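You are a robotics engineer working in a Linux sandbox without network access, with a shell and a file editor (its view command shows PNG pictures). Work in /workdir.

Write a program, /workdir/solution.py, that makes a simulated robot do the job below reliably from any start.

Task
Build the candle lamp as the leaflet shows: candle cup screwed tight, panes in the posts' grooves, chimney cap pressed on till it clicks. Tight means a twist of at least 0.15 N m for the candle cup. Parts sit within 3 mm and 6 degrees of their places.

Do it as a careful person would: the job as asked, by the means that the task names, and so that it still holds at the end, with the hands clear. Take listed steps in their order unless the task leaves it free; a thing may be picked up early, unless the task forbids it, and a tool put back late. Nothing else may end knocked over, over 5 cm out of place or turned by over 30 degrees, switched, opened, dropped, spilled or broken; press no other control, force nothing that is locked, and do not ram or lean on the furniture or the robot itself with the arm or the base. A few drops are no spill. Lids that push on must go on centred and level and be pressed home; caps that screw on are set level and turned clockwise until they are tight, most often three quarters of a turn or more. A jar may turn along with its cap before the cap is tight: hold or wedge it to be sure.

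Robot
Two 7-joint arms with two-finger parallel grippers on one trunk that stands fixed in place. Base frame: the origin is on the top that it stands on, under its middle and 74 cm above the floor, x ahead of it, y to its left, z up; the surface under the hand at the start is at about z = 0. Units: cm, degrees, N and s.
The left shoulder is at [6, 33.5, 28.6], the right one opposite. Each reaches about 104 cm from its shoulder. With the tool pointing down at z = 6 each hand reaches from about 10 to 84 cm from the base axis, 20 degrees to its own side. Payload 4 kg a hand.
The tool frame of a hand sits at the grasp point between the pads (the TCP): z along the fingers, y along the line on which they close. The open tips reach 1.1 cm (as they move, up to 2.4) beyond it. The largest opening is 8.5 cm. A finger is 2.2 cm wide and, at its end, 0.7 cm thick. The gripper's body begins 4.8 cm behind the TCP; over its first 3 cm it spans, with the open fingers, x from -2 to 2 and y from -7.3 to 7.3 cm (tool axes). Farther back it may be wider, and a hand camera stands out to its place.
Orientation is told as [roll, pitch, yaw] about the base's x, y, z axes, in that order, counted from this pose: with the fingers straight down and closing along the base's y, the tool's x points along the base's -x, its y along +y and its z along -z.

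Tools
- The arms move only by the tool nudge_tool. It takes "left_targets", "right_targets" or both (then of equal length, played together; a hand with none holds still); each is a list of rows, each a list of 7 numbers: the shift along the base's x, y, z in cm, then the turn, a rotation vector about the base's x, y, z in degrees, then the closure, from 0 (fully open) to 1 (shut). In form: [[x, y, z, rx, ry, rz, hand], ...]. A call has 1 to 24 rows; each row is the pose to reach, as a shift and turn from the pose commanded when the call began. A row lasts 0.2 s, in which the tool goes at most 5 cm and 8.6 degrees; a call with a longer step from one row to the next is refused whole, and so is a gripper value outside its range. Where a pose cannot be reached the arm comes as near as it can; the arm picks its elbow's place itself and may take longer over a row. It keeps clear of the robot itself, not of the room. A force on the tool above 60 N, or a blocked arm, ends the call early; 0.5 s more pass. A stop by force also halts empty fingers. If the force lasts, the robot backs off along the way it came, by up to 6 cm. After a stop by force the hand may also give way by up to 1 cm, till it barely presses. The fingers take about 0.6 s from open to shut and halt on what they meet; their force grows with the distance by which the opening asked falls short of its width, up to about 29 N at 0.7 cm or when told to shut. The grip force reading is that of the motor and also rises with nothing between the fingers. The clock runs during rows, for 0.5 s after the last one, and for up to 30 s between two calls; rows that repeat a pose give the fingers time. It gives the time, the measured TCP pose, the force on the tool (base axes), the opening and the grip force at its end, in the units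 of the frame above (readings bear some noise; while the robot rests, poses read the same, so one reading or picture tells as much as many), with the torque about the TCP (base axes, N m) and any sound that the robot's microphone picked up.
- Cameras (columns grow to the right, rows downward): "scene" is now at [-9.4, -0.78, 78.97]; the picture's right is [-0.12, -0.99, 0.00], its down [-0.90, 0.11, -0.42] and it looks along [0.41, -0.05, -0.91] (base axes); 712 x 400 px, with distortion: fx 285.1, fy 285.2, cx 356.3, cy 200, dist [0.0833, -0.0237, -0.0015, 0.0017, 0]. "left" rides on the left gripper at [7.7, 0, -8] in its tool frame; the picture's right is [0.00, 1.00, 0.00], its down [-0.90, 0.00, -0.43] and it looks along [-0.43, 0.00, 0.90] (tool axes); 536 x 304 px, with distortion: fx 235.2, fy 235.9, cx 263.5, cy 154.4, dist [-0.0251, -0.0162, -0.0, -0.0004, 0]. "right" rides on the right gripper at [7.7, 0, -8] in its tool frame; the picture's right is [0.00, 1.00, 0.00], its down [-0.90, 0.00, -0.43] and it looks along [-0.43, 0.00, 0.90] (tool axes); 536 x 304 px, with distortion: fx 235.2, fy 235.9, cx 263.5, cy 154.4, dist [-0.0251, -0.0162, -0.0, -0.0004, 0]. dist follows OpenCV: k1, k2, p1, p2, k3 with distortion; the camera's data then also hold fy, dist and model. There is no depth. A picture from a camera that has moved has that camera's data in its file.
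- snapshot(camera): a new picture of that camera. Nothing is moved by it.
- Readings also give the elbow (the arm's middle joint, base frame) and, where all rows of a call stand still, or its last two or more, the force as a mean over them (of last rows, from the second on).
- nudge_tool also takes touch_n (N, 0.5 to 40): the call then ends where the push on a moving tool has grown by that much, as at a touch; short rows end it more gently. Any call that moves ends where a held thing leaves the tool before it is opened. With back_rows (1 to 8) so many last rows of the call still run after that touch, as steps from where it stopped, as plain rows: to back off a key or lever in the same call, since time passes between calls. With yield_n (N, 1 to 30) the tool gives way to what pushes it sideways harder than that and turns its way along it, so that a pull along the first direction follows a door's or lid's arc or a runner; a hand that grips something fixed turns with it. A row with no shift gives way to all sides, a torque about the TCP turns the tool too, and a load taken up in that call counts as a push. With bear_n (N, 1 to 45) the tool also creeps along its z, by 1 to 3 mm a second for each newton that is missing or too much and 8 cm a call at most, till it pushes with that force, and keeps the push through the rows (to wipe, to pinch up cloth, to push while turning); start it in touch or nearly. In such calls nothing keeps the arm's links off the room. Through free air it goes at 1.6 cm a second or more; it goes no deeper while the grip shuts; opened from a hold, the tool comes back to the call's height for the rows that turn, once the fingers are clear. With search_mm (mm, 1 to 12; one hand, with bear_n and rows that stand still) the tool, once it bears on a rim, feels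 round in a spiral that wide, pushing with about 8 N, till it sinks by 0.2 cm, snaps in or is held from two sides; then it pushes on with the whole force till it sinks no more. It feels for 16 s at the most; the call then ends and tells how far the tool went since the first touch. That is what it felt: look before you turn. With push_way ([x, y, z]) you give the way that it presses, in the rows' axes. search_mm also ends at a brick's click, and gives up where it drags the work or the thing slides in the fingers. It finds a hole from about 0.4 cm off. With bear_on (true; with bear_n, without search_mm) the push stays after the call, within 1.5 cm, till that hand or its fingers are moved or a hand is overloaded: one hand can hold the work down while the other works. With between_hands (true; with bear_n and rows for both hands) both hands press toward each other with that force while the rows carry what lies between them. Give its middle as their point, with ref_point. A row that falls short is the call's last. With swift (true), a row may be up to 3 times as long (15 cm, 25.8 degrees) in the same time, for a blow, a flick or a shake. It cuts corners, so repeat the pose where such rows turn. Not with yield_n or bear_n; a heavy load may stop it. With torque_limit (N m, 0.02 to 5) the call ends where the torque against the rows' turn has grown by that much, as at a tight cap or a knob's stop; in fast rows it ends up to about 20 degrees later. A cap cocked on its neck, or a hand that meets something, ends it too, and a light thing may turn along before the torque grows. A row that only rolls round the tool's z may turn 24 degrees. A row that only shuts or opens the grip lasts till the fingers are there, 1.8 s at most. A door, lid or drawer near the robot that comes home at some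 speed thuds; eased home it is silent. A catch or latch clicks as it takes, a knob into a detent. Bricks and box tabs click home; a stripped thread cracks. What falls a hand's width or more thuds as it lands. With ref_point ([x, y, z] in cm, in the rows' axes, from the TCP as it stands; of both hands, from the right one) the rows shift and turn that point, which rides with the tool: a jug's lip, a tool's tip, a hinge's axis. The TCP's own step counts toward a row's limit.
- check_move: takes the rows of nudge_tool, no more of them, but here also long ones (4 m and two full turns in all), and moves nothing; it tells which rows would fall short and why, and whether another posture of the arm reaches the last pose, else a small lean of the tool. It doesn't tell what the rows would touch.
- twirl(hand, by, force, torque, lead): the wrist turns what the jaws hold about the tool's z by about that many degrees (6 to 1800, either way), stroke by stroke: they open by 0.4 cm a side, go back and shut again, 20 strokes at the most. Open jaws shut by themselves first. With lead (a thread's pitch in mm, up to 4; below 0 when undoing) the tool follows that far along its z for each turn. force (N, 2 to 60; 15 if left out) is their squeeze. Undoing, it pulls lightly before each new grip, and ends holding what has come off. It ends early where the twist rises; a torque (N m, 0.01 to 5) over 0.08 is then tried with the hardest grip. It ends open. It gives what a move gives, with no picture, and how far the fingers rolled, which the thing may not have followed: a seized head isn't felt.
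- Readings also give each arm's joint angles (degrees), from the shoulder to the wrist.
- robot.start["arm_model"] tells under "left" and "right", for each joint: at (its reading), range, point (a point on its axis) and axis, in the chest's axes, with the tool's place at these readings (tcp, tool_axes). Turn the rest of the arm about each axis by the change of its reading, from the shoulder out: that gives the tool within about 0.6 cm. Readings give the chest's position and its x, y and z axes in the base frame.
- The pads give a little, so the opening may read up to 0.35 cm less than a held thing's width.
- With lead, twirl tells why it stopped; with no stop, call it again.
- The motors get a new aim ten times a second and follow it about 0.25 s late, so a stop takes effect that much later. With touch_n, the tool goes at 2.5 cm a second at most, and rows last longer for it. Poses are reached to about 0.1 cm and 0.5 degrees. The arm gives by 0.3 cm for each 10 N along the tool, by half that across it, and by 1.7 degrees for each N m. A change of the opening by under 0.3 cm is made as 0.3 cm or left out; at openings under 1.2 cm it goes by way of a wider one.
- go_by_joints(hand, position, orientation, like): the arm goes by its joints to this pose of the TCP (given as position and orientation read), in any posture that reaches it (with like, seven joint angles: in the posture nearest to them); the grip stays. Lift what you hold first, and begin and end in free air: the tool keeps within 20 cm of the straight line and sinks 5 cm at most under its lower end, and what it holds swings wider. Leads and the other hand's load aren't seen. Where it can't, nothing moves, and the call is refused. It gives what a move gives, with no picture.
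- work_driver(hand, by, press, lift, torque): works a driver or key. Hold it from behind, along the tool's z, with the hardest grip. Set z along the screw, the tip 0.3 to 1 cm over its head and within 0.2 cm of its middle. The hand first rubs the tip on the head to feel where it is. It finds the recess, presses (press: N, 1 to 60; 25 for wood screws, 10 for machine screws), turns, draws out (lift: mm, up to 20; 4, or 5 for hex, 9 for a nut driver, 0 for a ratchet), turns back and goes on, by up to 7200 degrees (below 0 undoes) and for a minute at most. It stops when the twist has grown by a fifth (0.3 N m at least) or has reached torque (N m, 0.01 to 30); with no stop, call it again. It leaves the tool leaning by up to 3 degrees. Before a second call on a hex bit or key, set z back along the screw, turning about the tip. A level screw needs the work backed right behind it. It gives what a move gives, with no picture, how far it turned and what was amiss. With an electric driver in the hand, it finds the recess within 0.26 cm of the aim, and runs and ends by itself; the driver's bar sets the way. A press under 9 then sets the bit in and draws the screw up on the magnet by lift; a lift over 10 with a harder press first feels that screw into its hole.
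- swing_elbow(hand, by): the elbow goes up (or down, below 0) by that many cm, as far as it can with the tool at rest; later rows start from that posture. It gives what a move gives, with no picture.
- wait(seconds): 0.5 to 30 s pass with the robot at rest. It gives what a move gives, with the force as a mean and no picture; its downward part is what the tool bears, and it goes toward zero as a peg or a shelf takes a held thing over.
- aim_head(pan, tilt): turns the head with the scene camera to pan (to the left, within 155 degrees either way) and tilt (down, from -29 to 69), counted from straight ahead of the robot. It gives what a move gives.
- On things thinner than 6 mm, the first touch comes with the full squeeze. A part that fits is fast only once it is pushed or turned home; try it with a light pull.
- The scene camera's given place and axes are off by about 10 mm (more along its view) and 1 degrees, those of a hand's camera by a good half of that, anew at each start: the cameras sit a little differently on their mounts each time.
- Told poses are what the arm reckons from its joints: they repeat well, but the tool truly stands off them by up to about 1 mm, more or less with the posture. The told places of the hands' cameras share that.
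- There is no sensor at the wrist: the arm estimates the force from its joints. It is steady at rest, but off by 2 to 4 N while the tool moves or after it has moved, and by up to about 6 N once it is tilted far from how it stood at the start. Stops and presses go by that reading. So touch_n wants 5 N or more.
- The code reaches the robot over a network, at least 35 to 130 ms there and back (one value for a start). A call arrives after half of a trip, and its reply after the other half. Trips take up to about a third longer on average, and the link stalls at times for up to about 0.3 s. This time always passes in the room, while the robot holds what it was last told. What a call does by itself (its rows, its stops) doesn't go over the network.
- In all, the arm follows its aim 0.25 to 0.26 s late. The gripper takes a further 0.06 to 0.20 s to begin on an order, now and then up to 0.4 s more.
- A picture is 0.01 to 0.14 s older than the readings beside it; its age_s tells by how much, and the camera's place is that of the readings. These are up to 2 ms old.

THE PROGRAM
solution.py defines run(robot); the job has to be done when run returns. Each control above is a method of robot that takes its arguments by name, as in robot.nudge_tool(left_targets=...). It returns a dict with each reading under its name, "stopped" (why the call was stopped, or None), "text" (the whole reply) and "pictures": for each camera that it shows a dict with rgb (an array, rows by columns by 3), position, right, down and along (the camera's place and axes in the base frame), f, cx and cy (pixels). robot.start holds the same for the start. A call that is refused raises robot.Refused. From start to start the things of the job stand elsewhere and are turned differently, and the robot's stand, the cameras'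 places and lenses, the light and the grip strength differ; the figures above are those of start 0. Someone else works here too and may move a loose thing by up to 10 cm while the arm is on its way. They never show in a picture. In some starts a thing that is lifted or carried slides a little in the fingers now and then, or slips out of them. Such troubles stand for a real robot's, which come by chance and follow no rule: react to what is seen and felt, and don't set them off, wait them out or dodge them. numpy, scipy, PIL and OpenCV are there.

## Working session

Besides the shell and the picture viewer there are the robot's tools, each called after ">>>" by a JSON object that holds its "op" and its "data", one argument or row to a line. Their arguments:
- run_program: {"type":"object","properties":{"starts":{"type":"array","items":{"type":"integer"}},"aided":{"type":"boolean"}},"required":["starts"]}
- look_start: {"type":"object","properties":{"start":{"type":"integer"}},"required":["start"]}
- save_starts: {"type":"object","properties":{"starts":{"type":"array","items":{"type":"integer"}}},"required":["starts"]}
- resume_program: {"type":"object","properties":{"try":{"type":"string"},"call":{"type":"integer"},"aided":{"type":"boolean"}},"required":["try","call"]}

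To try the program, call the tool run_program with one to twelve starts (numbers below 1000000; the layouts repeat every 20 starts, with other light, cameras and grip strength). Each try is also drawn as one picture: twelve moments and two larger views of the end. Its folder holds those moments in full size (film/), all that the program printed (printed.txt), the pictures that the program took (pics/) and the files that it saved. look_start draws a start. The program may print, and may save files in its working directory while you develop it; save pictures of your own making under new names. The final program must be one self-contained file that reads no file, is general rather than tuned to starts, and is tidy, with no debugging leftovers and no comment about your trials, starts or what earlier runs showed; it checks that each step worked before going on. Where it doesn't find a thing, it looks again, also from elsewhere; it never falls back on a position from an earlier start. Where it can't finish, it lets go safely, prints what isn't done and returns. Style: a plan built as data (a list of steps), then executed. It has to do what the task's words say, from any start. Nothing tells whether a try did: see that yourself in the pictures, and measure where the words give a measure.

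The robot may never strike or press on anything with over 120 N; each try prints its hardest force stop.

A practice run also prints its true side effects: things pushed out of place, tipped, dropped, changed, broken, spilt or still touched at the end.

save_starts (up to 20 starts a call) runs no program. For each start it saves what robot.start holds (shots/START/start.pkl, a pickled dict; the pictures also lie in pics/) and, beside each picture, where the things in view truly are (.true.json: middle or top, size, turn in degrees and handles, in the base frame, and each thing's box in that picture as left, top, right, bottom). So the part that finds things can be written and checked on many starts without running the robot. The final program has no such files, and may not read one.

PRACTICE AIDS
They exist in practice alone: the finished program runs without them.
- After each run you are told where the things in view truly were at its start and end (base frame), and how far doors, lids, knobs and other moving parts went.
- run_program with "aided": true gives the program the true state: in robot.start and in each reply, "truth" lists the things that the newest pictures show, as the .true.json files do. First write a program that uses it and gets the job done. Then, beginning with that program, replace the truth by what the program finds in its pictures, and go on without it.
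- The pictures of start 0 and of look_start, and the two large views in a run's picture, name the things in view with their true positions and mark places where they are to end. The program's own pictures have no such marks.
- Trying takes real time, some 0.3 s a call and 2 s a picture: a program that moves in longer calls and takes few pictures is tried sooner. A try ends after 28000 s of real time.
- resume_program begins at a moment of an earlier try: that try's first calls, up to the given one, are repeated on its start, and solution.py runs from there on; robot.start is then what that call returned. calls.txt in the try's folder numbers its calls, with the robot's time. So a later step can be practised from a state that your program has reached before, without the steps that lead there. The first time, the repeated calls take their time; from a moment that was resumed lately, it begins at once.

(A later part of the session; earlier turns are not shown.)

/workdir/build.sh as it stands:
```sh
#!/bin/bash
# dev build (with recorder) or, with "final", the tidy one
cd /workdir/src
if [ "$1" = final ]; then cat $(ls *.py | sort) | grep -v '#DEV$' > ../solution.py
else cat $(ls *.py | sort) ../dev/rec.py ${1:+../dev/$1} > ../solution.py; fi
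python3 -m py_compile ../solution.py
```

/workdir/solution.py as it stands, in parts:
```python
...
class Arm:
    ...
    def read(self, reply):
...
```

```bash
cd /workdir && sed -n 900,1250p solution.py
```

```text
FARTHER = [(18, 14, 110), (-20, 2, 0), (-22, 20, -90), (4, 36, 90), (20, 30, 0), (0, 14, -110)]


class Bench:
    """The arms, the parts as last seen, and the heights of everything else."""

    def __init__(self, robot):
        self.robot = robot
        self.arms = [Arm(robot, side) for side in SHOULDER]
        self.things = []
        self.just_found = None              # a part that has only now been found again
        self.doubted = None                 # a part that is to be seated once more
        self.wound = 0.0                    # how far the cup has been turned on its stud
        self.clutter = np.full(MAP_X.shape, TALLEST)
        self.middle = np.array([29.0, 0.0])

    def all_of(self, kind):
        return [thing for thing in self.things if thing.kind == kind]

    @property
    def foot(self):
        return self.all_of('foot')[0]

    def clicked(self):
        return any(word in sound for arm in self.arms for sound in arm.sounds for word in ('snap', 'click'))

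    def space(self, without=()):
        standing = [thing for thing in self.things
                    if thing not in without and not any(thing.rides_on(arm) for arm in self.arms)]
        return Space(np.max([self.clutter, body_heights(), heights_of(standing)], 0))

    def go(self, arm, goal):
        travel(arm, goal, self.space(), next(other for other in self.arms if other is not arm))

    def tour(self, arm, middle, spots):
        """Pictures from high above, taken at these spots around a point."""
        outward, shoulder, views = 1 if arm.side == 'left' else -1, SHOULDER[arm.side][:2], []
        for ahead, aside, roll in spots:
            way = middle + [ahead, outward * aside] - shoulder
            if norm(way) < 72 or (ahead, aside) == (0, 0):
                x, y = shoulder + unit(way) * np.clip(norm(way), 20, 58)
                bearing = np.degrees(np.arctan2(way[1], way[0]))
                arm.opening = arm.opening if arm.held else 0.0
                self.go(arm, pose(min(x, 50), y, SURVEY_HEIGHT, bearing + 180 + outward * roll) @ DOWN)
                views.append(arm.look())
        return views

    def region(self):
        return (MAP_X > -2) & (MAP_X < 60) & (np.abs(MAP_Y - self.middle[1]) < 48)

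    def find_kit(self):
        """Takes the foot, as the head sees it, for the middle of the kit; failing that, the point between the hands."""
        view = View(self.robot.start['pictures']['scene'], Part('mount', np.eye(4)))
        measure_table([view])
        feet = find([view], 'foot', [], (MAP_X > 0) & (MAP_X < 56), 1.0)
        self.middle[1] = feet[0].at[1, 3] if feet else np.mean([arm.at[1, 3] for arm in self.arms])

    def survey(self):
        """Finds every part, how the cameras sit, and what else is in the way."""
        self.find_kit()
        views = []
        for spots in (ROSETTE + AROUND, FARTHER):
            for arm in self.arms:
                views += self.tour(arm, self.middle, spots)
            self.take_stock(views)
            missing = [kind for kind in LOOKS if not self.all_of(kind)]
            if not missing:
                self.clutter = clutter_heights(views, self.things)
                return
        raise Trouble('cannot find the ' + ', '.join(missing))

    def take_stock(self, views):
        measure_table(views)
        things = []
        for kind in ('foot', 'frame'):
            things += [Part(kind, where) for where, _ in candidates(views, kind, things, self.region(), 1)]
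        calibrate(views, things)
        cameras = {arm.mount: [0.6] * 6 for arm in self.arms}
        fit(views, things, cameras | {plate: on_table(plate.kind, 0.3) for plate in things}, search=False)
        things = []
        for kind in LOOKS:
            things += find(views, kind, things, self.region())
        self.things = things
        for part in self.all_of('post'):
            turn_post(views, things, part)
            fit(views, things, {part: [0.05, 0.05, 0, 1, 0, 0]}, search=False)
        firm = [thing for thing in things if thing.kind in ('foot', 'frame', 'post rack')]
        fit(views, things, cameras | {thing: on_table(thing.kind, 0.3) for thing in firm}, search=False)
        for part in self.all_of('pane'):
            fit(views, things, {part: [0.06, 0.05, 0, 0.5, 0, 1.5]}, search=False)

    def find_again(self, part):
        """Looks for a part that is not where it was: around its old place, all over the kit, then on the lamp."""
        group = [thing for thing in self.things if thing.rides_on(part)]
        others = [thing for thing in self.things if thing not in group]
        old = part.at[:2, 3]
        nearer = sorted(self.arms, key=lambda arm: abs(norm(old - SHOULDER[arm.side][:2]) - 40) + 100 * bool(arm.held))
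        views = []
        for arm, middle, spots in [(nearer[0], old, ROSETTE)] + [(arm, self.middle, ROSETTE + AROUND)
                                                                 for arm in nearer if not arm.held]:
            views += self.tour(arm, middle, spots)
            if relocate(views, part, others, group, self.region()):
                self.just_found = part
                return
        lamp = [thing for thing in others if thing.rides_on(self.foot)]
        if not (lamp and group == [part] and find_fallen(views, part, self.things, lamp)):
            raise Trouble('cannot find the %s again' % part.kind)


# ---------------------------------------------------------------- choosing arm and grasp

@dataclass
class Handling:
    """How one kind of part is gripped and put in."""
    width: float            # across the fingers
    height: float           # of the pinch above the part's bottom
    depth: float            # from the pinch to the finger tips
    spots: list             # x, y and yaw of the pinch on the part
    turns: list             # the turns about its seat in which the part fits
    entry: float            # how far above its seat it can first be blocked
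    peek: tuple             # from there, the tool's step aside and up for a look at the seat
    room: float = 2.4       # by how much the fingers open wider than the part
    catch: float = 0.35     # how far below the entry it is surely on its way in
    scatter: tuple = (0.13, 0.08)       # how far the aim at the seat may be off, along and across the fingers
    play: tuple = (0.07, 0.07)          # how far around it a blocked poke rules the seat out
    pokes: int = 4          # how many pokes at the seat are made between two looks


ANY = list(range(0, 360, 20))
QUARTERS = [0, 90, 180, 270]
ROUND = [(0, 0, yaw) for yaw in ANY]
BARS = [(x, y, yaw + back) for x, y, yaw in [(0, 4.15, 0), (0, -4.15, 0), (4.15, 0, 90), (-4.15, 0, 90)]
        for back in (0, 180)]
HANDLING = {
    'dish': Handling(4.4, 0.85, 0.7, ROUND, ANY, 1.3, (0, 3)),
    'cup': Handling(2.7, 2.3, 1.0, ROUND, ANY, 0.8, (0, 3)),
    'candle': Handling(2.0, 3.3, 1.6, ROUND, ANY, 1.3, (0, 3)),
    'post': Handling(1.8, 10.8, 1.9, [(0, 0, yaw) for yaw in QUARTERS], [0], 1.1, (0, 3.2)),
    'pane': Handling(0.3, 9.4, 1.9, [(0, 0, 0), (0, 0, 180)], [0, 180], 12.6, (0, 3.2),
                     room=2.2, catch=9.0, scatter=(0.04, 0.09), play=(0.4, 0.08), pokes=1),
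    'frame': Handling(3.1, 0.85, 0.7, BARS, QUARTERS, 1.1, (-10, 2), room=1.8),
    'roof': Handling(3.0, 5.3, 1.2, ROUND, QUARTERS, 0.8, (12, 2)),
    'cap': Handling(4.38, 1.25, 1.05, ROUND, ANY, 1.0, (0, 4)),
}
LEANS = [0, -8, 8, -16, 16, -24, 24, -32, 32, -40]
STROKE_STEP = 8.0
BACK = pose(z=-8)           # from a grasp to the pose from which the part is looked at


def grasps(kind, lean):
    """The tool's poses in the part's frame; the finger tips stay clear of what the part stands on."""
    how, slant = HANDLING[kind], np.radians(abs(lean))
    edge = min(0.6, abs(lean) / 40) if how.height < 2 else 0.0
    depth = min(how.depth, (how.height - 0.15 - (1.1 - edge) * np.sin(slant)) / np.cos(slant))
    x, y, yaw = np.array(how.spots, float).T
    return pose(x, y, how.height, yaw, lean) @ DOWN @ pose(np.sign(lean) * edge, 0, depth - tip_length(how.width))


def peek_pose(how, seat, tool):
    """Where the tool looks at the seat from; it steps aside if the part would hide the seat."""
    aside, up = how.peek
    toward_part = np.sign((inv(tool) @ seat)[..., 1, 3] + 0.5)
    return shifted(tool @ pose(y=abs(aside) * toward_part), dz=how.entry + up)


def strain(arm, space, opening, poses):
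    """How bad it is for the arm to be in all of these poses, one after the other."""
    poses = np.array(poses)
    slack = slack_of(arm.side, poses).min(0)
    gap = space.clearance(poses, hand_balls(opening), table=False).min(0)
    again = sum((norm((poses - T)[..., :3, 3]) < 3) & (norm((poses - T)[..., :3, :3]).max(-1) < 0.4)
                for T in arm.failures + [pose(z=-99)]).max(0)
    stretch = (norm(poses[0][..., :2, 3] - SHOULDER[arm.side][:2]) - 62).clip(0) / 15
    return 4 * again + stretch + (1 - slack) + 30 * (slack < 0) + 1.5 * (1.5 - gap).clip(0) + 10 * (0.2 - gap).clip(0)


@dataclass
class Choice:
    cost: float
    arm: Arm = None
    grasp: np.ndarray = None        # the tool in the part's frame
    turn: np.ndarray = None         # the part in its seat's frame


def choose(bench, part, seat, space, seat_space):
    """The arm, grasp and turn with which the part is best taken from where it is to this seat."""
    how, best = HANDLING[part.kind], Choice(np.inf)
    turns = pose(yaw=np.array(how.turns, float))
    for lean in LEANS:
        if abs(lean) / 10 > best.cost:
            break
        tools = grasps(part.kind, lean)
        picks, puts = part.at @ tools, seat @ turns[:, None] @ tools
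        peeks = peek_pose(how, seat, puts)
        extra = abs(lean) / 10 + 4 * (1.0 - seat_space.clearance(peeks @ inv(tools), part.shape.balls)).clip(0)
        taking = [picks, picks @ BACK, shifted(picks, dz=3), shifted(picks, dz=9)]
        putting = [puts, puts @ BACK, peeks, shifted(puts, dz=how.entry + 1)]
        for arm in bench.arms:
            cost = (extra + strain(arm, space, how.width + how.room, taking)
                    + strain(arm, seat_space, how.width + 1.2, putting))
            turn, grasp = np.unravel_index(cost.argmin(), cost.shape)
            if cost.min() < best.cost:
                best = Choice(cost.min(), arm, tools[grasp], turns[turn])
    return best


def choose_stroke(bench, cup):
    """The arm, and its tool poses in the cup's frame from the start of a clockwise stroke to its end."""
    space, best = bench.space([cup, cup.parent] + bench.all_of('dish')), (np.inf, None, None)
    for lean in LEANS:
        tools = pose(yaw=np.arange(720, -1, -STROKE_STEP)) @ grasps('cup', lean)[0]
        for arm in bench.arms:
            costs = strain(arm, space, 3.8, [cup.at @ tools, cup.at @ tools @ BACK, shifted(cup.at @ tools, dz=12)])
            costs[1:] += 30 * (np.abs(np.diff(posture(arm.side, cup.at @ tools)[0][:, 6])) > 90)
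            for rows in (22, 16, 11, 7):
                worst = np.lib.stride_tricks.sliding_window_view(costs, rows).max(1)
                cost = worst.min() + abs(lean) / 10 + (22 - rows) / 10
                if cost < best[0]:
                    best = (cost, arm, tools[worst.argmin():][:rows])
    return best[1:]


def choose_press(bench, cap):
    """The arm, and its tool pose in the cap's frame, with which the shut finger tips rest on the cap's peak."""
    leans, yaws = np.meshgrid(LEANS[:5], ANY)
    tools = pose(0, 0, 2.15, yaws.ravel(), leans.ravel()) @ DOWN @ pose(z=-tip_length(0))
    space = bench.space([cap, cap.parent])
    costs = np.array([np.abs(leans.ravel()) / 5 + strain(arm, space, 0, [cap.at @ tools, cap.at @ tools @ BACK])
                      + norm((cap.at @ tools - arm.aim)[:, :3]).sum(-1) / 100 for arm in bench.arms])
    which, tool = np.unravel_index(costs.argmin(), costs.shape)
    return bench.arms[which], tools[tool]


# ---------------------------------------------------------------- taking and placing

ON_PEG = 12.1       # a pane that is blocked higher than this over its seat stands on a post's peg, not on its shoulder


def root_of(part):
    return root_of(part.parent) if isinstance(part.parent, Part) else part


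def still_there(bench, view, part, least=0.36):
    """Refines the pose of a part that stands on the table. False if the view should show it there and does not."""
    old = part.local
    if sum(len(view.visible_edges(thing, bench.things)) for thing in bench.things if thing.rides_on(part)) < 8:
        return True
    turns = [0, -11, 11, -22, 22, -33, 33, 45] if part is bench.foot and least > 0.3 else [0]
    share = fit_from(pose(yaw=turns), view, bench.things, part, on_table(part.kind, 0.35), enough=0.58)
    there = share > (0.2 if part is bench.just_found else least)
    part.local, bench.just_found = part.local if there else old, None
    return there


def approach(bench, arm, part, tool):
    """Brings the hand up to this pose in the part's frame, looking on the way whether the part is still there."""
    bench.go(arm, part.at @ tool @ BACK)
    view = arm.look()
    if not still_there(bench, view, root_of(part)):
        bench.find_again(root_of(part))
        raise Trouble('the %s has moved' % part.kind)
    if part.kind == 'post' and turn_post([view], bench.things, part):
        raise Trouble('the grooves face another way')
    arm.move(part.at @ tool, step=1.0, settle=1, touch_n=12)
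    if norm((arm.at - part.at @ tool)[:3, 3]) > 0.4:
        arm.failures.append(part.at @ tool)
        arm.move(part.at @ tool @ BACK)
        raise Trouble('the hand does not get to the %s' % part.kind)


def close_on(arm, kind):
    """Shuts the fingers; if they do not meet such a part, opens them again and draws back."""
    how, opening = HANDLING[kind], arm.opening
    arm.grip(0.0)
    if abs(arm.width - how.width) > min(0.4, how.width / 2):
        arm.grip(opening)
        arm.move(arm.aim @ BACK)
        raise Trouble('the fingers miss the %s' % kind)


def take(bench, part, choice):
    """Grips the part, measures how it sits in the fingers and lifts it free."""
    arm, how = choice.arm, HANDLING[part.kind]
    arm.opening = how.width + how.room
    approach(bench, arm, part, choice.grasp)
    close_on(arm, part.kind)
    x, _, z, _, pitch, _ = unpose(inv(arm.at) @ part.at @ choice.grasp)
    gripped = arm.at @ pose(x, 0, z, pitch=pitch)
    pinch = Part('pinch', inv(arm.at) @ pose(*gripped[:3, 3], unpose(arm.at @ DOWN)[3]), arm)
    part.parent, part.local = pinch, inv(pinch.at) @ gripped @ inv(choice.grasp)
    arm.held, arm.pinch, arm.taken_at = part, pinch.local, arm.at
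    if part.kind not in ('candle', 'post', 'pane'):     # those are seen end on
        fit([arm.look()], bench.things, {pinch: [0.08, 0.02, 0, 0, 0, 0]})
    if arm.rise(3.0, step=1.0):
        arm.failures.append(arm.aim)
        raise Trouble('the %s does not come up' % part.kind)


def pane_shift(view, pane):
    """How far along itself the lower end of a held pane lies from where it is thought to be; 0 if that is not clear.

    Seen from straight above, the pane is an amber line, which ends at its lower corner.
    """
    eye, shifts = (inv(pane.at) @ view.at)[0, 3], np.linspace(-2, 2, 201)
    x, y = np.meshgrid(np.sign(eye) * 3.5 + shifts, [-0.45, 0, 0.45])
    colours = view.colours(view.pixels(np.stack([x, y, 0 * x], -1), pane.at))
    beside, line, other_side = tones_of(colours, view.mount.table)[..., 1:].sum(-1)
    step = np.sign(shifts[70:-70] * eye) * np.exp(-(shifts[70:-70] / 0.35) ** 2)
    merit = np.convolve(line - (beside + other_side) / 2, step / step.clip(0).sum(), 'same') - 0.3 * np.abs(shifts)
    best = 30 + merit[30:-30].argmax()
    return shifts[best] if merit[best] > 0.3 and abs(eye) > 4.3 else 0.0


def check_grip(bench, arm, view, poked=True):
    """Follows the held part where the view shows that it has turned, slid or tipped in the fingers."""
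    part, pinch = arm.held, arm.held.parent
    if arm.width < 0.5 * HANDLING[part.kind].width:
        raise Slipped('the %s slipped out' % part.kind)
    if part.kind == 'post':
        pinch.local = arm.pinch
        fit_from(pose(z=[0, -0.7, 0.7, -1.4, 1.4, -2.1, -2.8]), view, bench.things, pinch, [0, 0.03, 0.25, 0, 0.4, 0],
                 lead=0.08, parts=[Part('post ends', np.eye(4), part)])
    elif part.kind == 'pane':
        fit([view], bench.things, {pinch: [0, 0.05, 0, 0, 0, 0.3]})
        shift = pane_shift(view, part)
        if not poked:       # until it has met something, a large shift is more likely a slide down the fingers
            shift *= np.exp(-(shift / 0.3) ** 2)
        pinch.local = pinch.local @ pose(pitch=np.degrees(shift * part.local[0, 0] / part.local[2, 3]))
    else:
        if part.kind == 'roof':
            fit([view], bench.things, {part: [0, 0, 0, 2.5, 0, 0]})
        firm = pinch.local
        share = fit([view], bench.things, {pinch: [0.02, 0.03, 0.03, 0.2, 0.1, 0.2]}, search=False)
        pinch.local = firm
        loose = fit_from(pose(z=[-0.4, -1.3, -2.2]), view, bench.things, pinch, [0.1, 0.03, 0.45, 1, 2, 1], lead=0.05)
        if loose < max(0.55, share + 0.12):
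            pinch.local = firm


def posts_upright(bench, view):
    """False if the view shows a post on the foot leaning, as it does when a pane has missed its groove."""
    for post in bench.all_of('post'):
        ends = Part('post ends', post.at)
        if post.parent is bench.foot and len(view.visible_edges(ends, bench.things)) > 60:
            fit_from(pose(pitch=[0, -3, -6, -3, 0, 0], roll=[0, 0, 0, 3, 3, 6]), view, bench.things, ends,
                     [0.03, 0.03, 0, 0.5, 0.7, 0.7], lead=0.08, parts=[ends])
            if tilt_of(ends.at) > 2.8:
                return False
    return True
```

```bash
cd /workdir && sed -n 1250,1573p solution.py
```

```text
def lower(arm, tool, low, step=0.13, touches=(6, 7, 9)):
    """Goes down the upright through the tool pose to this height over it. False if it meets something first.

    A touch may be a mere error of the force reading, so each is tried with one more small step.
    """
    for touch in touches:
        ended = arm.move(shifted(tool, dz=low), step=step, touch_n=touch)
        if ended != 'touch' or len(touches) == 1:
            return ended is None
        height = arm.at[2, 3] - tool[2, 3]
        arm.play([shifted(tool, dz=height - 0.15)])
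        if arm.at[2, 3] - tool[2, 3] > height - 0.09:
            break
    return False


def poke(arm, tool, how, start):
    """Lowers the held part from this height toward the tool pose that seats it. Gives the height where it stops."""
    climb = between(arm.aim, shifted(arm.aim, dz=max(0.0, tool[2, 3] + start - arm.aim[2, 3])), 1.5)
    arm.play(climb + climb[-1:] + between(climb[-1], shifted(tool, dz=start), 2.5))
    if how.entry < 5 or lower(arm, tool, how.entry - 1.7, touches=[6]) and lower(arm, tool, 1.8, 0.45):
        lower(arm, tool, -0.7)
    return arm.at[2, 3] - tool[2, 3]


def likeliest_spot(misses, how):
    """Where along and across the fingers the seat most likely is, given the spots and heights of blocked pokes.

    A seat may have a lead-in, on which a poke that nearly meets it ends a little lower. A pane that has met a
    post's peg is off along itself by more than its play.
    """
    spots = np.stack(np.meshgrid(*[np.linspace(-0.5, 0.5, 51)] * 2), -1).reshape(-1, 2)
    chance = (1 + norm(spots / how.scatter) ** 2) ** -2
    if misses:
        misses = np.array(misses)
        ways = spots[:, None] - misses[:, :2]
        rims = misses[:, 2] + np.array([0, 0.11])[:, None, None] * np.clip((0.18 - norm(ways)) / 0.09, 0, 1)
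        uneven = rims - np.median(rims, -1, keepdims=True)
        on_peg = 1 - 0.9999 * (np.abs(ways[..., 0]) < 0.17)
        chance *= np.where(misses[:, 2] > ON_PEG, on_peg, 1 - 0.85 * np.exp(-norm(ways / how.play) ** 4)).prod(-1)
        chance *= (0.1 + np.exp(-(uneven / 0.04) ** 2)).prod(-1).sum(0)
    return spots[cv2.GaussianBlur(chance.reshape(51, 51), (0, 0), 2.5).argmax()]


def feel_in(arm, tool, how, misses):
    """Pokes at, and then around, the tool pose that should seat the held part; yields whether it is down.

    misses gathers the poses in which pokes have ended. The part may have slid down in the fingers, so a poke is in
    if it ends clearly deeper than the seat's rim should be, or than another poke has ended.
    """
    bottom, axes = (inv(arm.at) @ arm.held.at)[:, 3], pose(yaw=unpose(tool @ DOWN)[3])[:2, :2]
    rim, start, aims, lags = how.entry, how.entry + how.peek[1], {}, [np.zeros(2)]

    def spot(at):
        return np.r_[((at - tool) @ bottom)[:2] @ axes, (at - tool)[2, 3]]

    while True:
        if aims and min(aims) < rim - how.catch:
            aim, start = aims.pop(min(aims)), rim + 0.5
        else:
            aim = likeliest_spot([spot(at) for at in misses], how) - np.mean(lags, 0)
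        height = poke(arm, shifted(tool, *axes @ aim), how, start)
        misses.append(arm.at)
        lags.append(spot(arm.at)[:2] - aim)
        down = -0.55 < height < rim - how.catch
        if down and height > rim - how.entry + 0.15 and arm.held.kind != 'pane':
            arm.rise(-0.5 - height, step=0.2, touch_n=11)
        yield down
        if not down:
            aims[height] = aim
        rim = max(rim, height)
        start = rim + min(how.entry, 1.2) + 0.2


def follow_slide(arm):
    """A pane that is blocked well above the posts' pegs or shoulders has slid down in the fingers by that much."""
    pinch, height = arm.held.parent, arm.held.at[2, 3] - 2.0
    slide = height - (12.6 if height > ON_PEG else 11.5)
    if slide > 0.25:
        pinch.local = inv(arm.at) @ shifted(pinch.at, dz=-slide)
    return slide > 0.25


def looks_down(bench, arm, base, seat):
    """Whether the picture agrees that the held part is in this seat on a base that has stayed in its place."""
    part, view, before = arm.held, arm.look(), base.local
    if not still_there(bench, view, base, 0.28) or norm((base.at - before)[:2, 3]) > 0.5:
        return False
    base.local = before
    if part.kind == 'post':
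        check_grip(bench, arm, view)
        return (part.at - base.at @ seat)[2, 3] < 0.55
    return part.kind != 'pane' or base is not bench.foot or posts_upright(bench, view)


def put(bench, arm, base, seat, how):
    """Carries the held part over this seat on the base and feels it in, looking again after every few pokes."""
    part, root, aimed, pokes, misses = arm.held, root_of(base), None, None, []

    def tool():
        return base.at @ seat @ inv(inv(arm.at) @ part.at)

    for poked in range(0, 28, how.pokes):
        bench.go(arm, peek_pose(how, base.at @ seat, tool()))
        view = arm.look()
        if not still_there(bench, view, root):
            bench.find_again(root)
            misses.clear()
            continue
        check_grip(bench, arm, view, aimed is not None)
        off = (aimed @ inv(arm.at) @ part.at - base.at @ seat)[:3, 3] if misses else np.zeros(3)
        along = off @ (base.at @ seat)[:3, 0]
        if abs(along) > 0.1 and (misses[-1] - aimed)[2, 3] > ON_PEG:        # a pane tips toward the peg that it meets
            seat = seat @ pose(-0.13 * np.sign(along))
        if poked == 16 or norm(off[:2]) > 0.25:
            misses.clear()
        if not misses or norm(off[:2]) > 2 * how.scatter[0] or abs(off[2]) > 0.25:
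            aimed = tool()
            pokes = feel_in(arm, aimed, how, misses)
        if any(islice(pokes, how.pokes)) and (base is not root or looks_down(bench, arm, base, seat)):
            return
        if part.kind == 'pane' and follow_slide(arm):
            misses.clear()
        arm.rise(tool()[2, 3] + how.entry + 2.5 - arm.aim[2, 3], step=1.5)
    arm.failures.append(tool())
    raise Trouble('the %s does not go in' % part.kind)


def let_go(arm, parent, local):
    """Opens the fingers on a part that now has this place, and draws back."""
    part, arm.held = arm.held, None
    part.parent, part.local = parent, local
    arm.grip(HANDLING[part.kind].width + 1.2)
    arm.move(arm.aim @ BACK, step=2.5)


def put_back(bench, arm, parent, local):
    """Returns the held part to where it came from, by feel and then by sight; failing that, sets it down below."""
    how = HANDLING[arm.held.kind]
    if parent is not None and parent.kind in RACKED:
        how = replace(how, entry=1.5, catch=0.5, scatter=(0.1, 0.06), play=(0.15, 0.07), pokes=4)
    with suppress(Trouble):
        bench.go(arm, shifted(arm.taken_at, dz=how.entry + 3))
        if parent is not None and not any(islice(feel_in(arm, arm.taken_at, how, []), 4)):
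            arm.rise(3, step=1.5)
            put(bench, arm, parent, local, how)
    with suppress(Slipped):
        if arm.width > how.width / 2:
            arm.rise(-arm.held.at[2, 3] - 0.3, step=0.3, touch_n=5)
    let_go(arm, parent, local)


def shows_seated(bench, arm, part):
    """Whether the hand's camera shows the part in its seat."""
    view, seat = arm.look(), part.local
    fit([view], bench.things, {bench.foot: on_table('foot', 0.2)})
    square = part.kind in ('frame', 'roof')
    share = fit([view], bench.things, {part: [0.15, 0.15, 0.4, 1.5, 3, 3] if square else [0.15] * 3 + [0, 1.5, 1.5]})
    off = inv(seat) @ part.local
    off[2, 3] = max(off[2, 3], 0.0)         # nothing can lie under its seat
    seated = share > 0.3 and norm(off[:3, 3]) < (0.35 if square else 0.6) and tilt_of(off) < (3 if square else 8)
    part.local = seat @ pose(*off[:2, 3], 0, unpose(off)[3]) if square and seated else seat
    return seated and (part.kind != 'pane' or posts_upright(bench, view))


# ---------------------------------------------------------------- the steps

FREE_THREAD = 1030.0        # the cup runs freely for nearly three turns


def allot(bench, steps):
    """The part and the choice of grasp for the first of these steps, such that the like steps after it stay easy."""
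    parts = bench.all_of(steps[0].kind)
    loose = [bench.doubted] if bench.doubted in parts else [part for part in parts if not part.rides_on(bench.foot)]
    like = [step for step in steps if step.kind == steps[0].kind and step.action is place][:len(loose)]
    base = bench.all_of(steps[0].base)[0]
    under = [thing for thing in bench.things
             if thing.rides_on(bench.foot) and thing.kind in ('foot', 'dish', base.kind)]
    spaces = [(bench.space([part] + under * (part is bench.doubted)), bench.space([part] + under)) for part in loose]
    choices = [[choose(bench, part, base.at @ step.seat, *both) for part, both in zip(loose, spaces)] for step in like]
    column = linear_sum_assignment([[choice.cost for choice in row] for row in choices])[1][0]
    return loose[column], choices[0][column]


def place(bench, steps):
    """Takes a part and puts it in its seat. One that feels in but does not look it is lifted and seated once more."""
    part, choice = allot(bench, steps)
    arm, base, seat = choice.arm, bench.all_of(steps[0].base)[0], steps[0].seat @ choice.turn
    home = part.parent, part.local
    for hand in bench.arms:
        hand.sounds = []
    try:
        take(bench, part, choice)
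        put(bench, arm, base, seat, HANDLING[part.kind])
    except Slipped:
        let_go(arm, *home)
        raise
    except (Trouble, bench.robot.Refused):
        if arm.held:
            put_back(bench, arm, *home)
        raise
    let_go(arm, base, seat)
    bench.doubted = None if shows_seated(bench, arm, part) or part is bench.doubted else part
    if bench.doubted:
        raise Trouble('the %s does not look seated' % part.kind)


def wind(bench, arm, stroke):
    """One quick stroke down the free part of the thread, bearing on the cup so that the foot stays put."""
    stroke = stroke[:2 + int((FREE_THREAD - bench.wound) / STROKE_STEP)]
    arm.play(shifted(stroke[1:], dz=-0.3), torque_limit=0.5)
    bench.wound += STROKE_STEP * max(1, row_reached(arm, stroke))


def tighten(arm, stroke):
    """One slow stroke, bearing down harder and harder. True if it ends with the cup tight.

    The cup is tight when the wrist feels a twist well over what is asked, or when it holds against all that the
    grip can give: its facets then force the fingers apart.
    """
    narrowest, twist = arm.width, arm.twist
    for row, tool in enumerate(stroke[1:10]):
        arm.play([shifted(tool, dz=-0.3 - 0.06 * row)])
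        narrowest = min(narrowest, arm.width)
        if arm.width - narrowest > 0.055 or arm.twist - twist > 0.4:
            return True
    return False


def row_reached(arm, stroke):
    return norm((stroke - arm.aim)[:, :3, :3].reshape(-1, 9)).argmin()


def screw_tight(bench, steps):
    """Turns the cup clockwise in strokes until three in a row find it tight."""
    cup = bench.all_of('cup')[0]
    arm, stroke = choose_stroke(bench, cup)
    arm.opening = 3.8
    approach(bench, arm, cup, stroke[0])
    stroke, tight = cup.at @ stroke, []
    while sum(tight[-3:]) < 3 and len(tight) < FREE_THREAD / STROKE_STEP / len(stroke) + 16:
        if tight:
            arm.play(stroke[row_reached(arm, stroke)::-1])
            arm.raise_elbow()
        close_on(arm, 'cup')
        if bench.wound < FREE_THREAD:
            wind(bench, arm, stroke)
            tight.append(False)
        else:
            tight.append(tighten(arm, stroke))
        arm.grip(3.8)
    arm.move(arm.aim @ BACK, step=2.5)
    cup.local = pose(z=2.2)
    if not still_there(bench, arm.look(), bench.foot):
        bench.find_again(bench.foot)
    if sum(tight[-3:]) < 3:
        raise Trouble('the cup does not get tight')


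def press_home(bench, steps):
    """Presses on the cap with the shut finger tips, harder and harder, until it is heard to click."""
    cap = bench.all_of('cap')[0]
    if bench.clicked():
        return
    arm, tool = choose_press(bench, cap)
    arm.opening = 0.0
    approach(bench, arm, cap, shifted(tool, dz=1.2))
    for push, step in ((10, 0.2), (18, 0.2), (26, 0.2), (34, 0.2), (40, 0.2), (40, 0.4)):
        if not bench.clicked():
            arm.move(shifted(cap.at @ tool, dz=-3.5), step=step, touch_n=push)
    arm.rise(7, step=2.5)
    if not bench.clicked():
        raise Trouble('the cap does not click')


# ---------------------------------------------------------------- the plan

@dataclass
class Step:
    words: str
    action: object
    kind: str                   # of the part
    base: str = None            # the kind of part that it goes on
    seat: np.ndarray = None     # its place on that


PLAN = [
    Step('drip dish over the stud', place, 'dish', 'foot', pose(z=2.0)),
    Step('candle cup on the stud', place, 'cup', 'foot', pose(z=2.5)),
    Step('candle cup screwed tight', screw_tight, 'cup'),
    Step('candle in the cup', place, 'candle', 'cup', pose(z=1.6)),
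    *[Step('post %d in the foot' % (n + 1), place, 'post', 'foot', pose(*CORNERS[n], 0.9, 90 * n)) for n in range(4)],
    *[Step('pane %d in the grooves' % (n + 1), place, 'pane', 'foot', pose(yaw=90 * n) @ pose(0, -4.1, 2.0))
      for n in range(4)],
    Step('top frame on the posts', place, 'frame', 'foot', pose(z=13.5)),
    Step('roof on the frame', place, 'roof', 'frame', pose(z=0.4)),
    Step('chimney cap on the roof', place, 'cap', 'roof', pose(z=5.6)),
    Step('chimney cap pressed till it clicks', press_home, 'cap'),
]


def carry_out(bench, steps):
    """Does the first of these steps, starting it over if it goes wrong."""
    for tries_left in range(6, -1, -1):
        try:
            return steps[0].action(bench, steps)
        except Trouble as trouble:
            if not tries_left:
                raise
            print('Starting over with "%s": %s.' % (steps[0].words, trouble))


def run(robot):
    bench, done = Bench(robot), 0
    try:
        bench.survey()
        for done in range(len(PLAN)):
            carry_out(bench, PLAN[done:])
        print('The lamp is built.')
    except (Trouble, robot.Refused) as trouble:
        print('Stopped: %s. Not done: %s.' % (trouble, '; '.join(step.words for step in PLAN[done:])))
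    for arm in bench.arms:
        arm.rise(max(0.0, 36 - arm.aim[2, 3]))
```

```bash
cd /workdir/src && for f in *.py; do echo "== $f"; head -3 $f | cat -A | cut -c1-60; echo ...; tail -3 $f | cat -A | cut -c1-60; done
```

```text
== a_geom.py
"""Builds the candle lamp: dish, cup, candle, posts, panes, 
$
Lengths are in cm and angles in degrees. A pose is a 4 x 4 m
...
inv = np.linalg.inv$
DOWN = np.diag([-1.0, 1.0, -1.0, 1.0])      # the tool's axe
$
== b1_shapes.py
$
$
# ----------------------------------------------------------
...
$
    def rides_on(self, other):$
        return self is other or self.parent is other or isin
== b2_view.py
$
$
# ----------------------------------------------------------
...
            best = max(best, (share, part.local), key=lambda
    share, part.local = best$
    return share$
== c_arm.py
$
# ----------------------------------------------------------
$
...
        self.aim = T.copy() if arrived else self.at.copy()$
        return arrived$
$
== d_space.py
$
# ----------------------------------------------------------
$
...
        raise Trouble('the %s arm does not get through' % ar
    arm.raise_elbow()$
    arm.true_up()$
== e_find.py
$
$
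# ----------------------------------------------------------
...
    leaflets = np.maximum.accumulate(cv2.morphologyEx(paper,
    heights = np.minimum(3.0 * CELL * np.cumsum(leaflets, 0)
    return np.where((count == 0) & ~explained, TALLEST, heig
== f_bench.py
$
$
# ----------------------------------------------------------
...
        lamp = [thing for thing in others if thing.rides_on(
        if not (lamp and group == [part] and find_fallen(vie
            raise Trouble('cannot find the %s again' % part.
== g_choose.py
$
$
# ----------------------------------------------------------
...
                      + norm((cap.at @ tools - arm.aim)[:, :
    which, tool = np.unravel_index(costs.argmin(), costs.sha
    return bench.arms[which], tools[tool]$
== h_skills.py
$
$
# ----------------------------------------------------------
...
    finally: robot.save() #DEV$
    for arm in bench.arms:$
        arm.rise(max(0.0, 36 - arm.aim[2, 3]))$
```

```bash
cd /workdir/src && python3 - <<'E'
import glob
for i,f in enumerate(sorted(glob.glob('*.py'))):
    s=open(f).read().strip('\n')+'\n'
    open(f,'w').write(('\n\n' if i else '')+s)
E
cd .. && cp solution.py /tmp/before.py && ./build.sh final && diff /tmp/before.py solution.py; cp solution.py /tmp/final_037.py; python3 -m pyflakes solution.py 2>&1 | head
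```

```text
74d73
< 
382a382
> 
python3.13: No module named pyflakes
```

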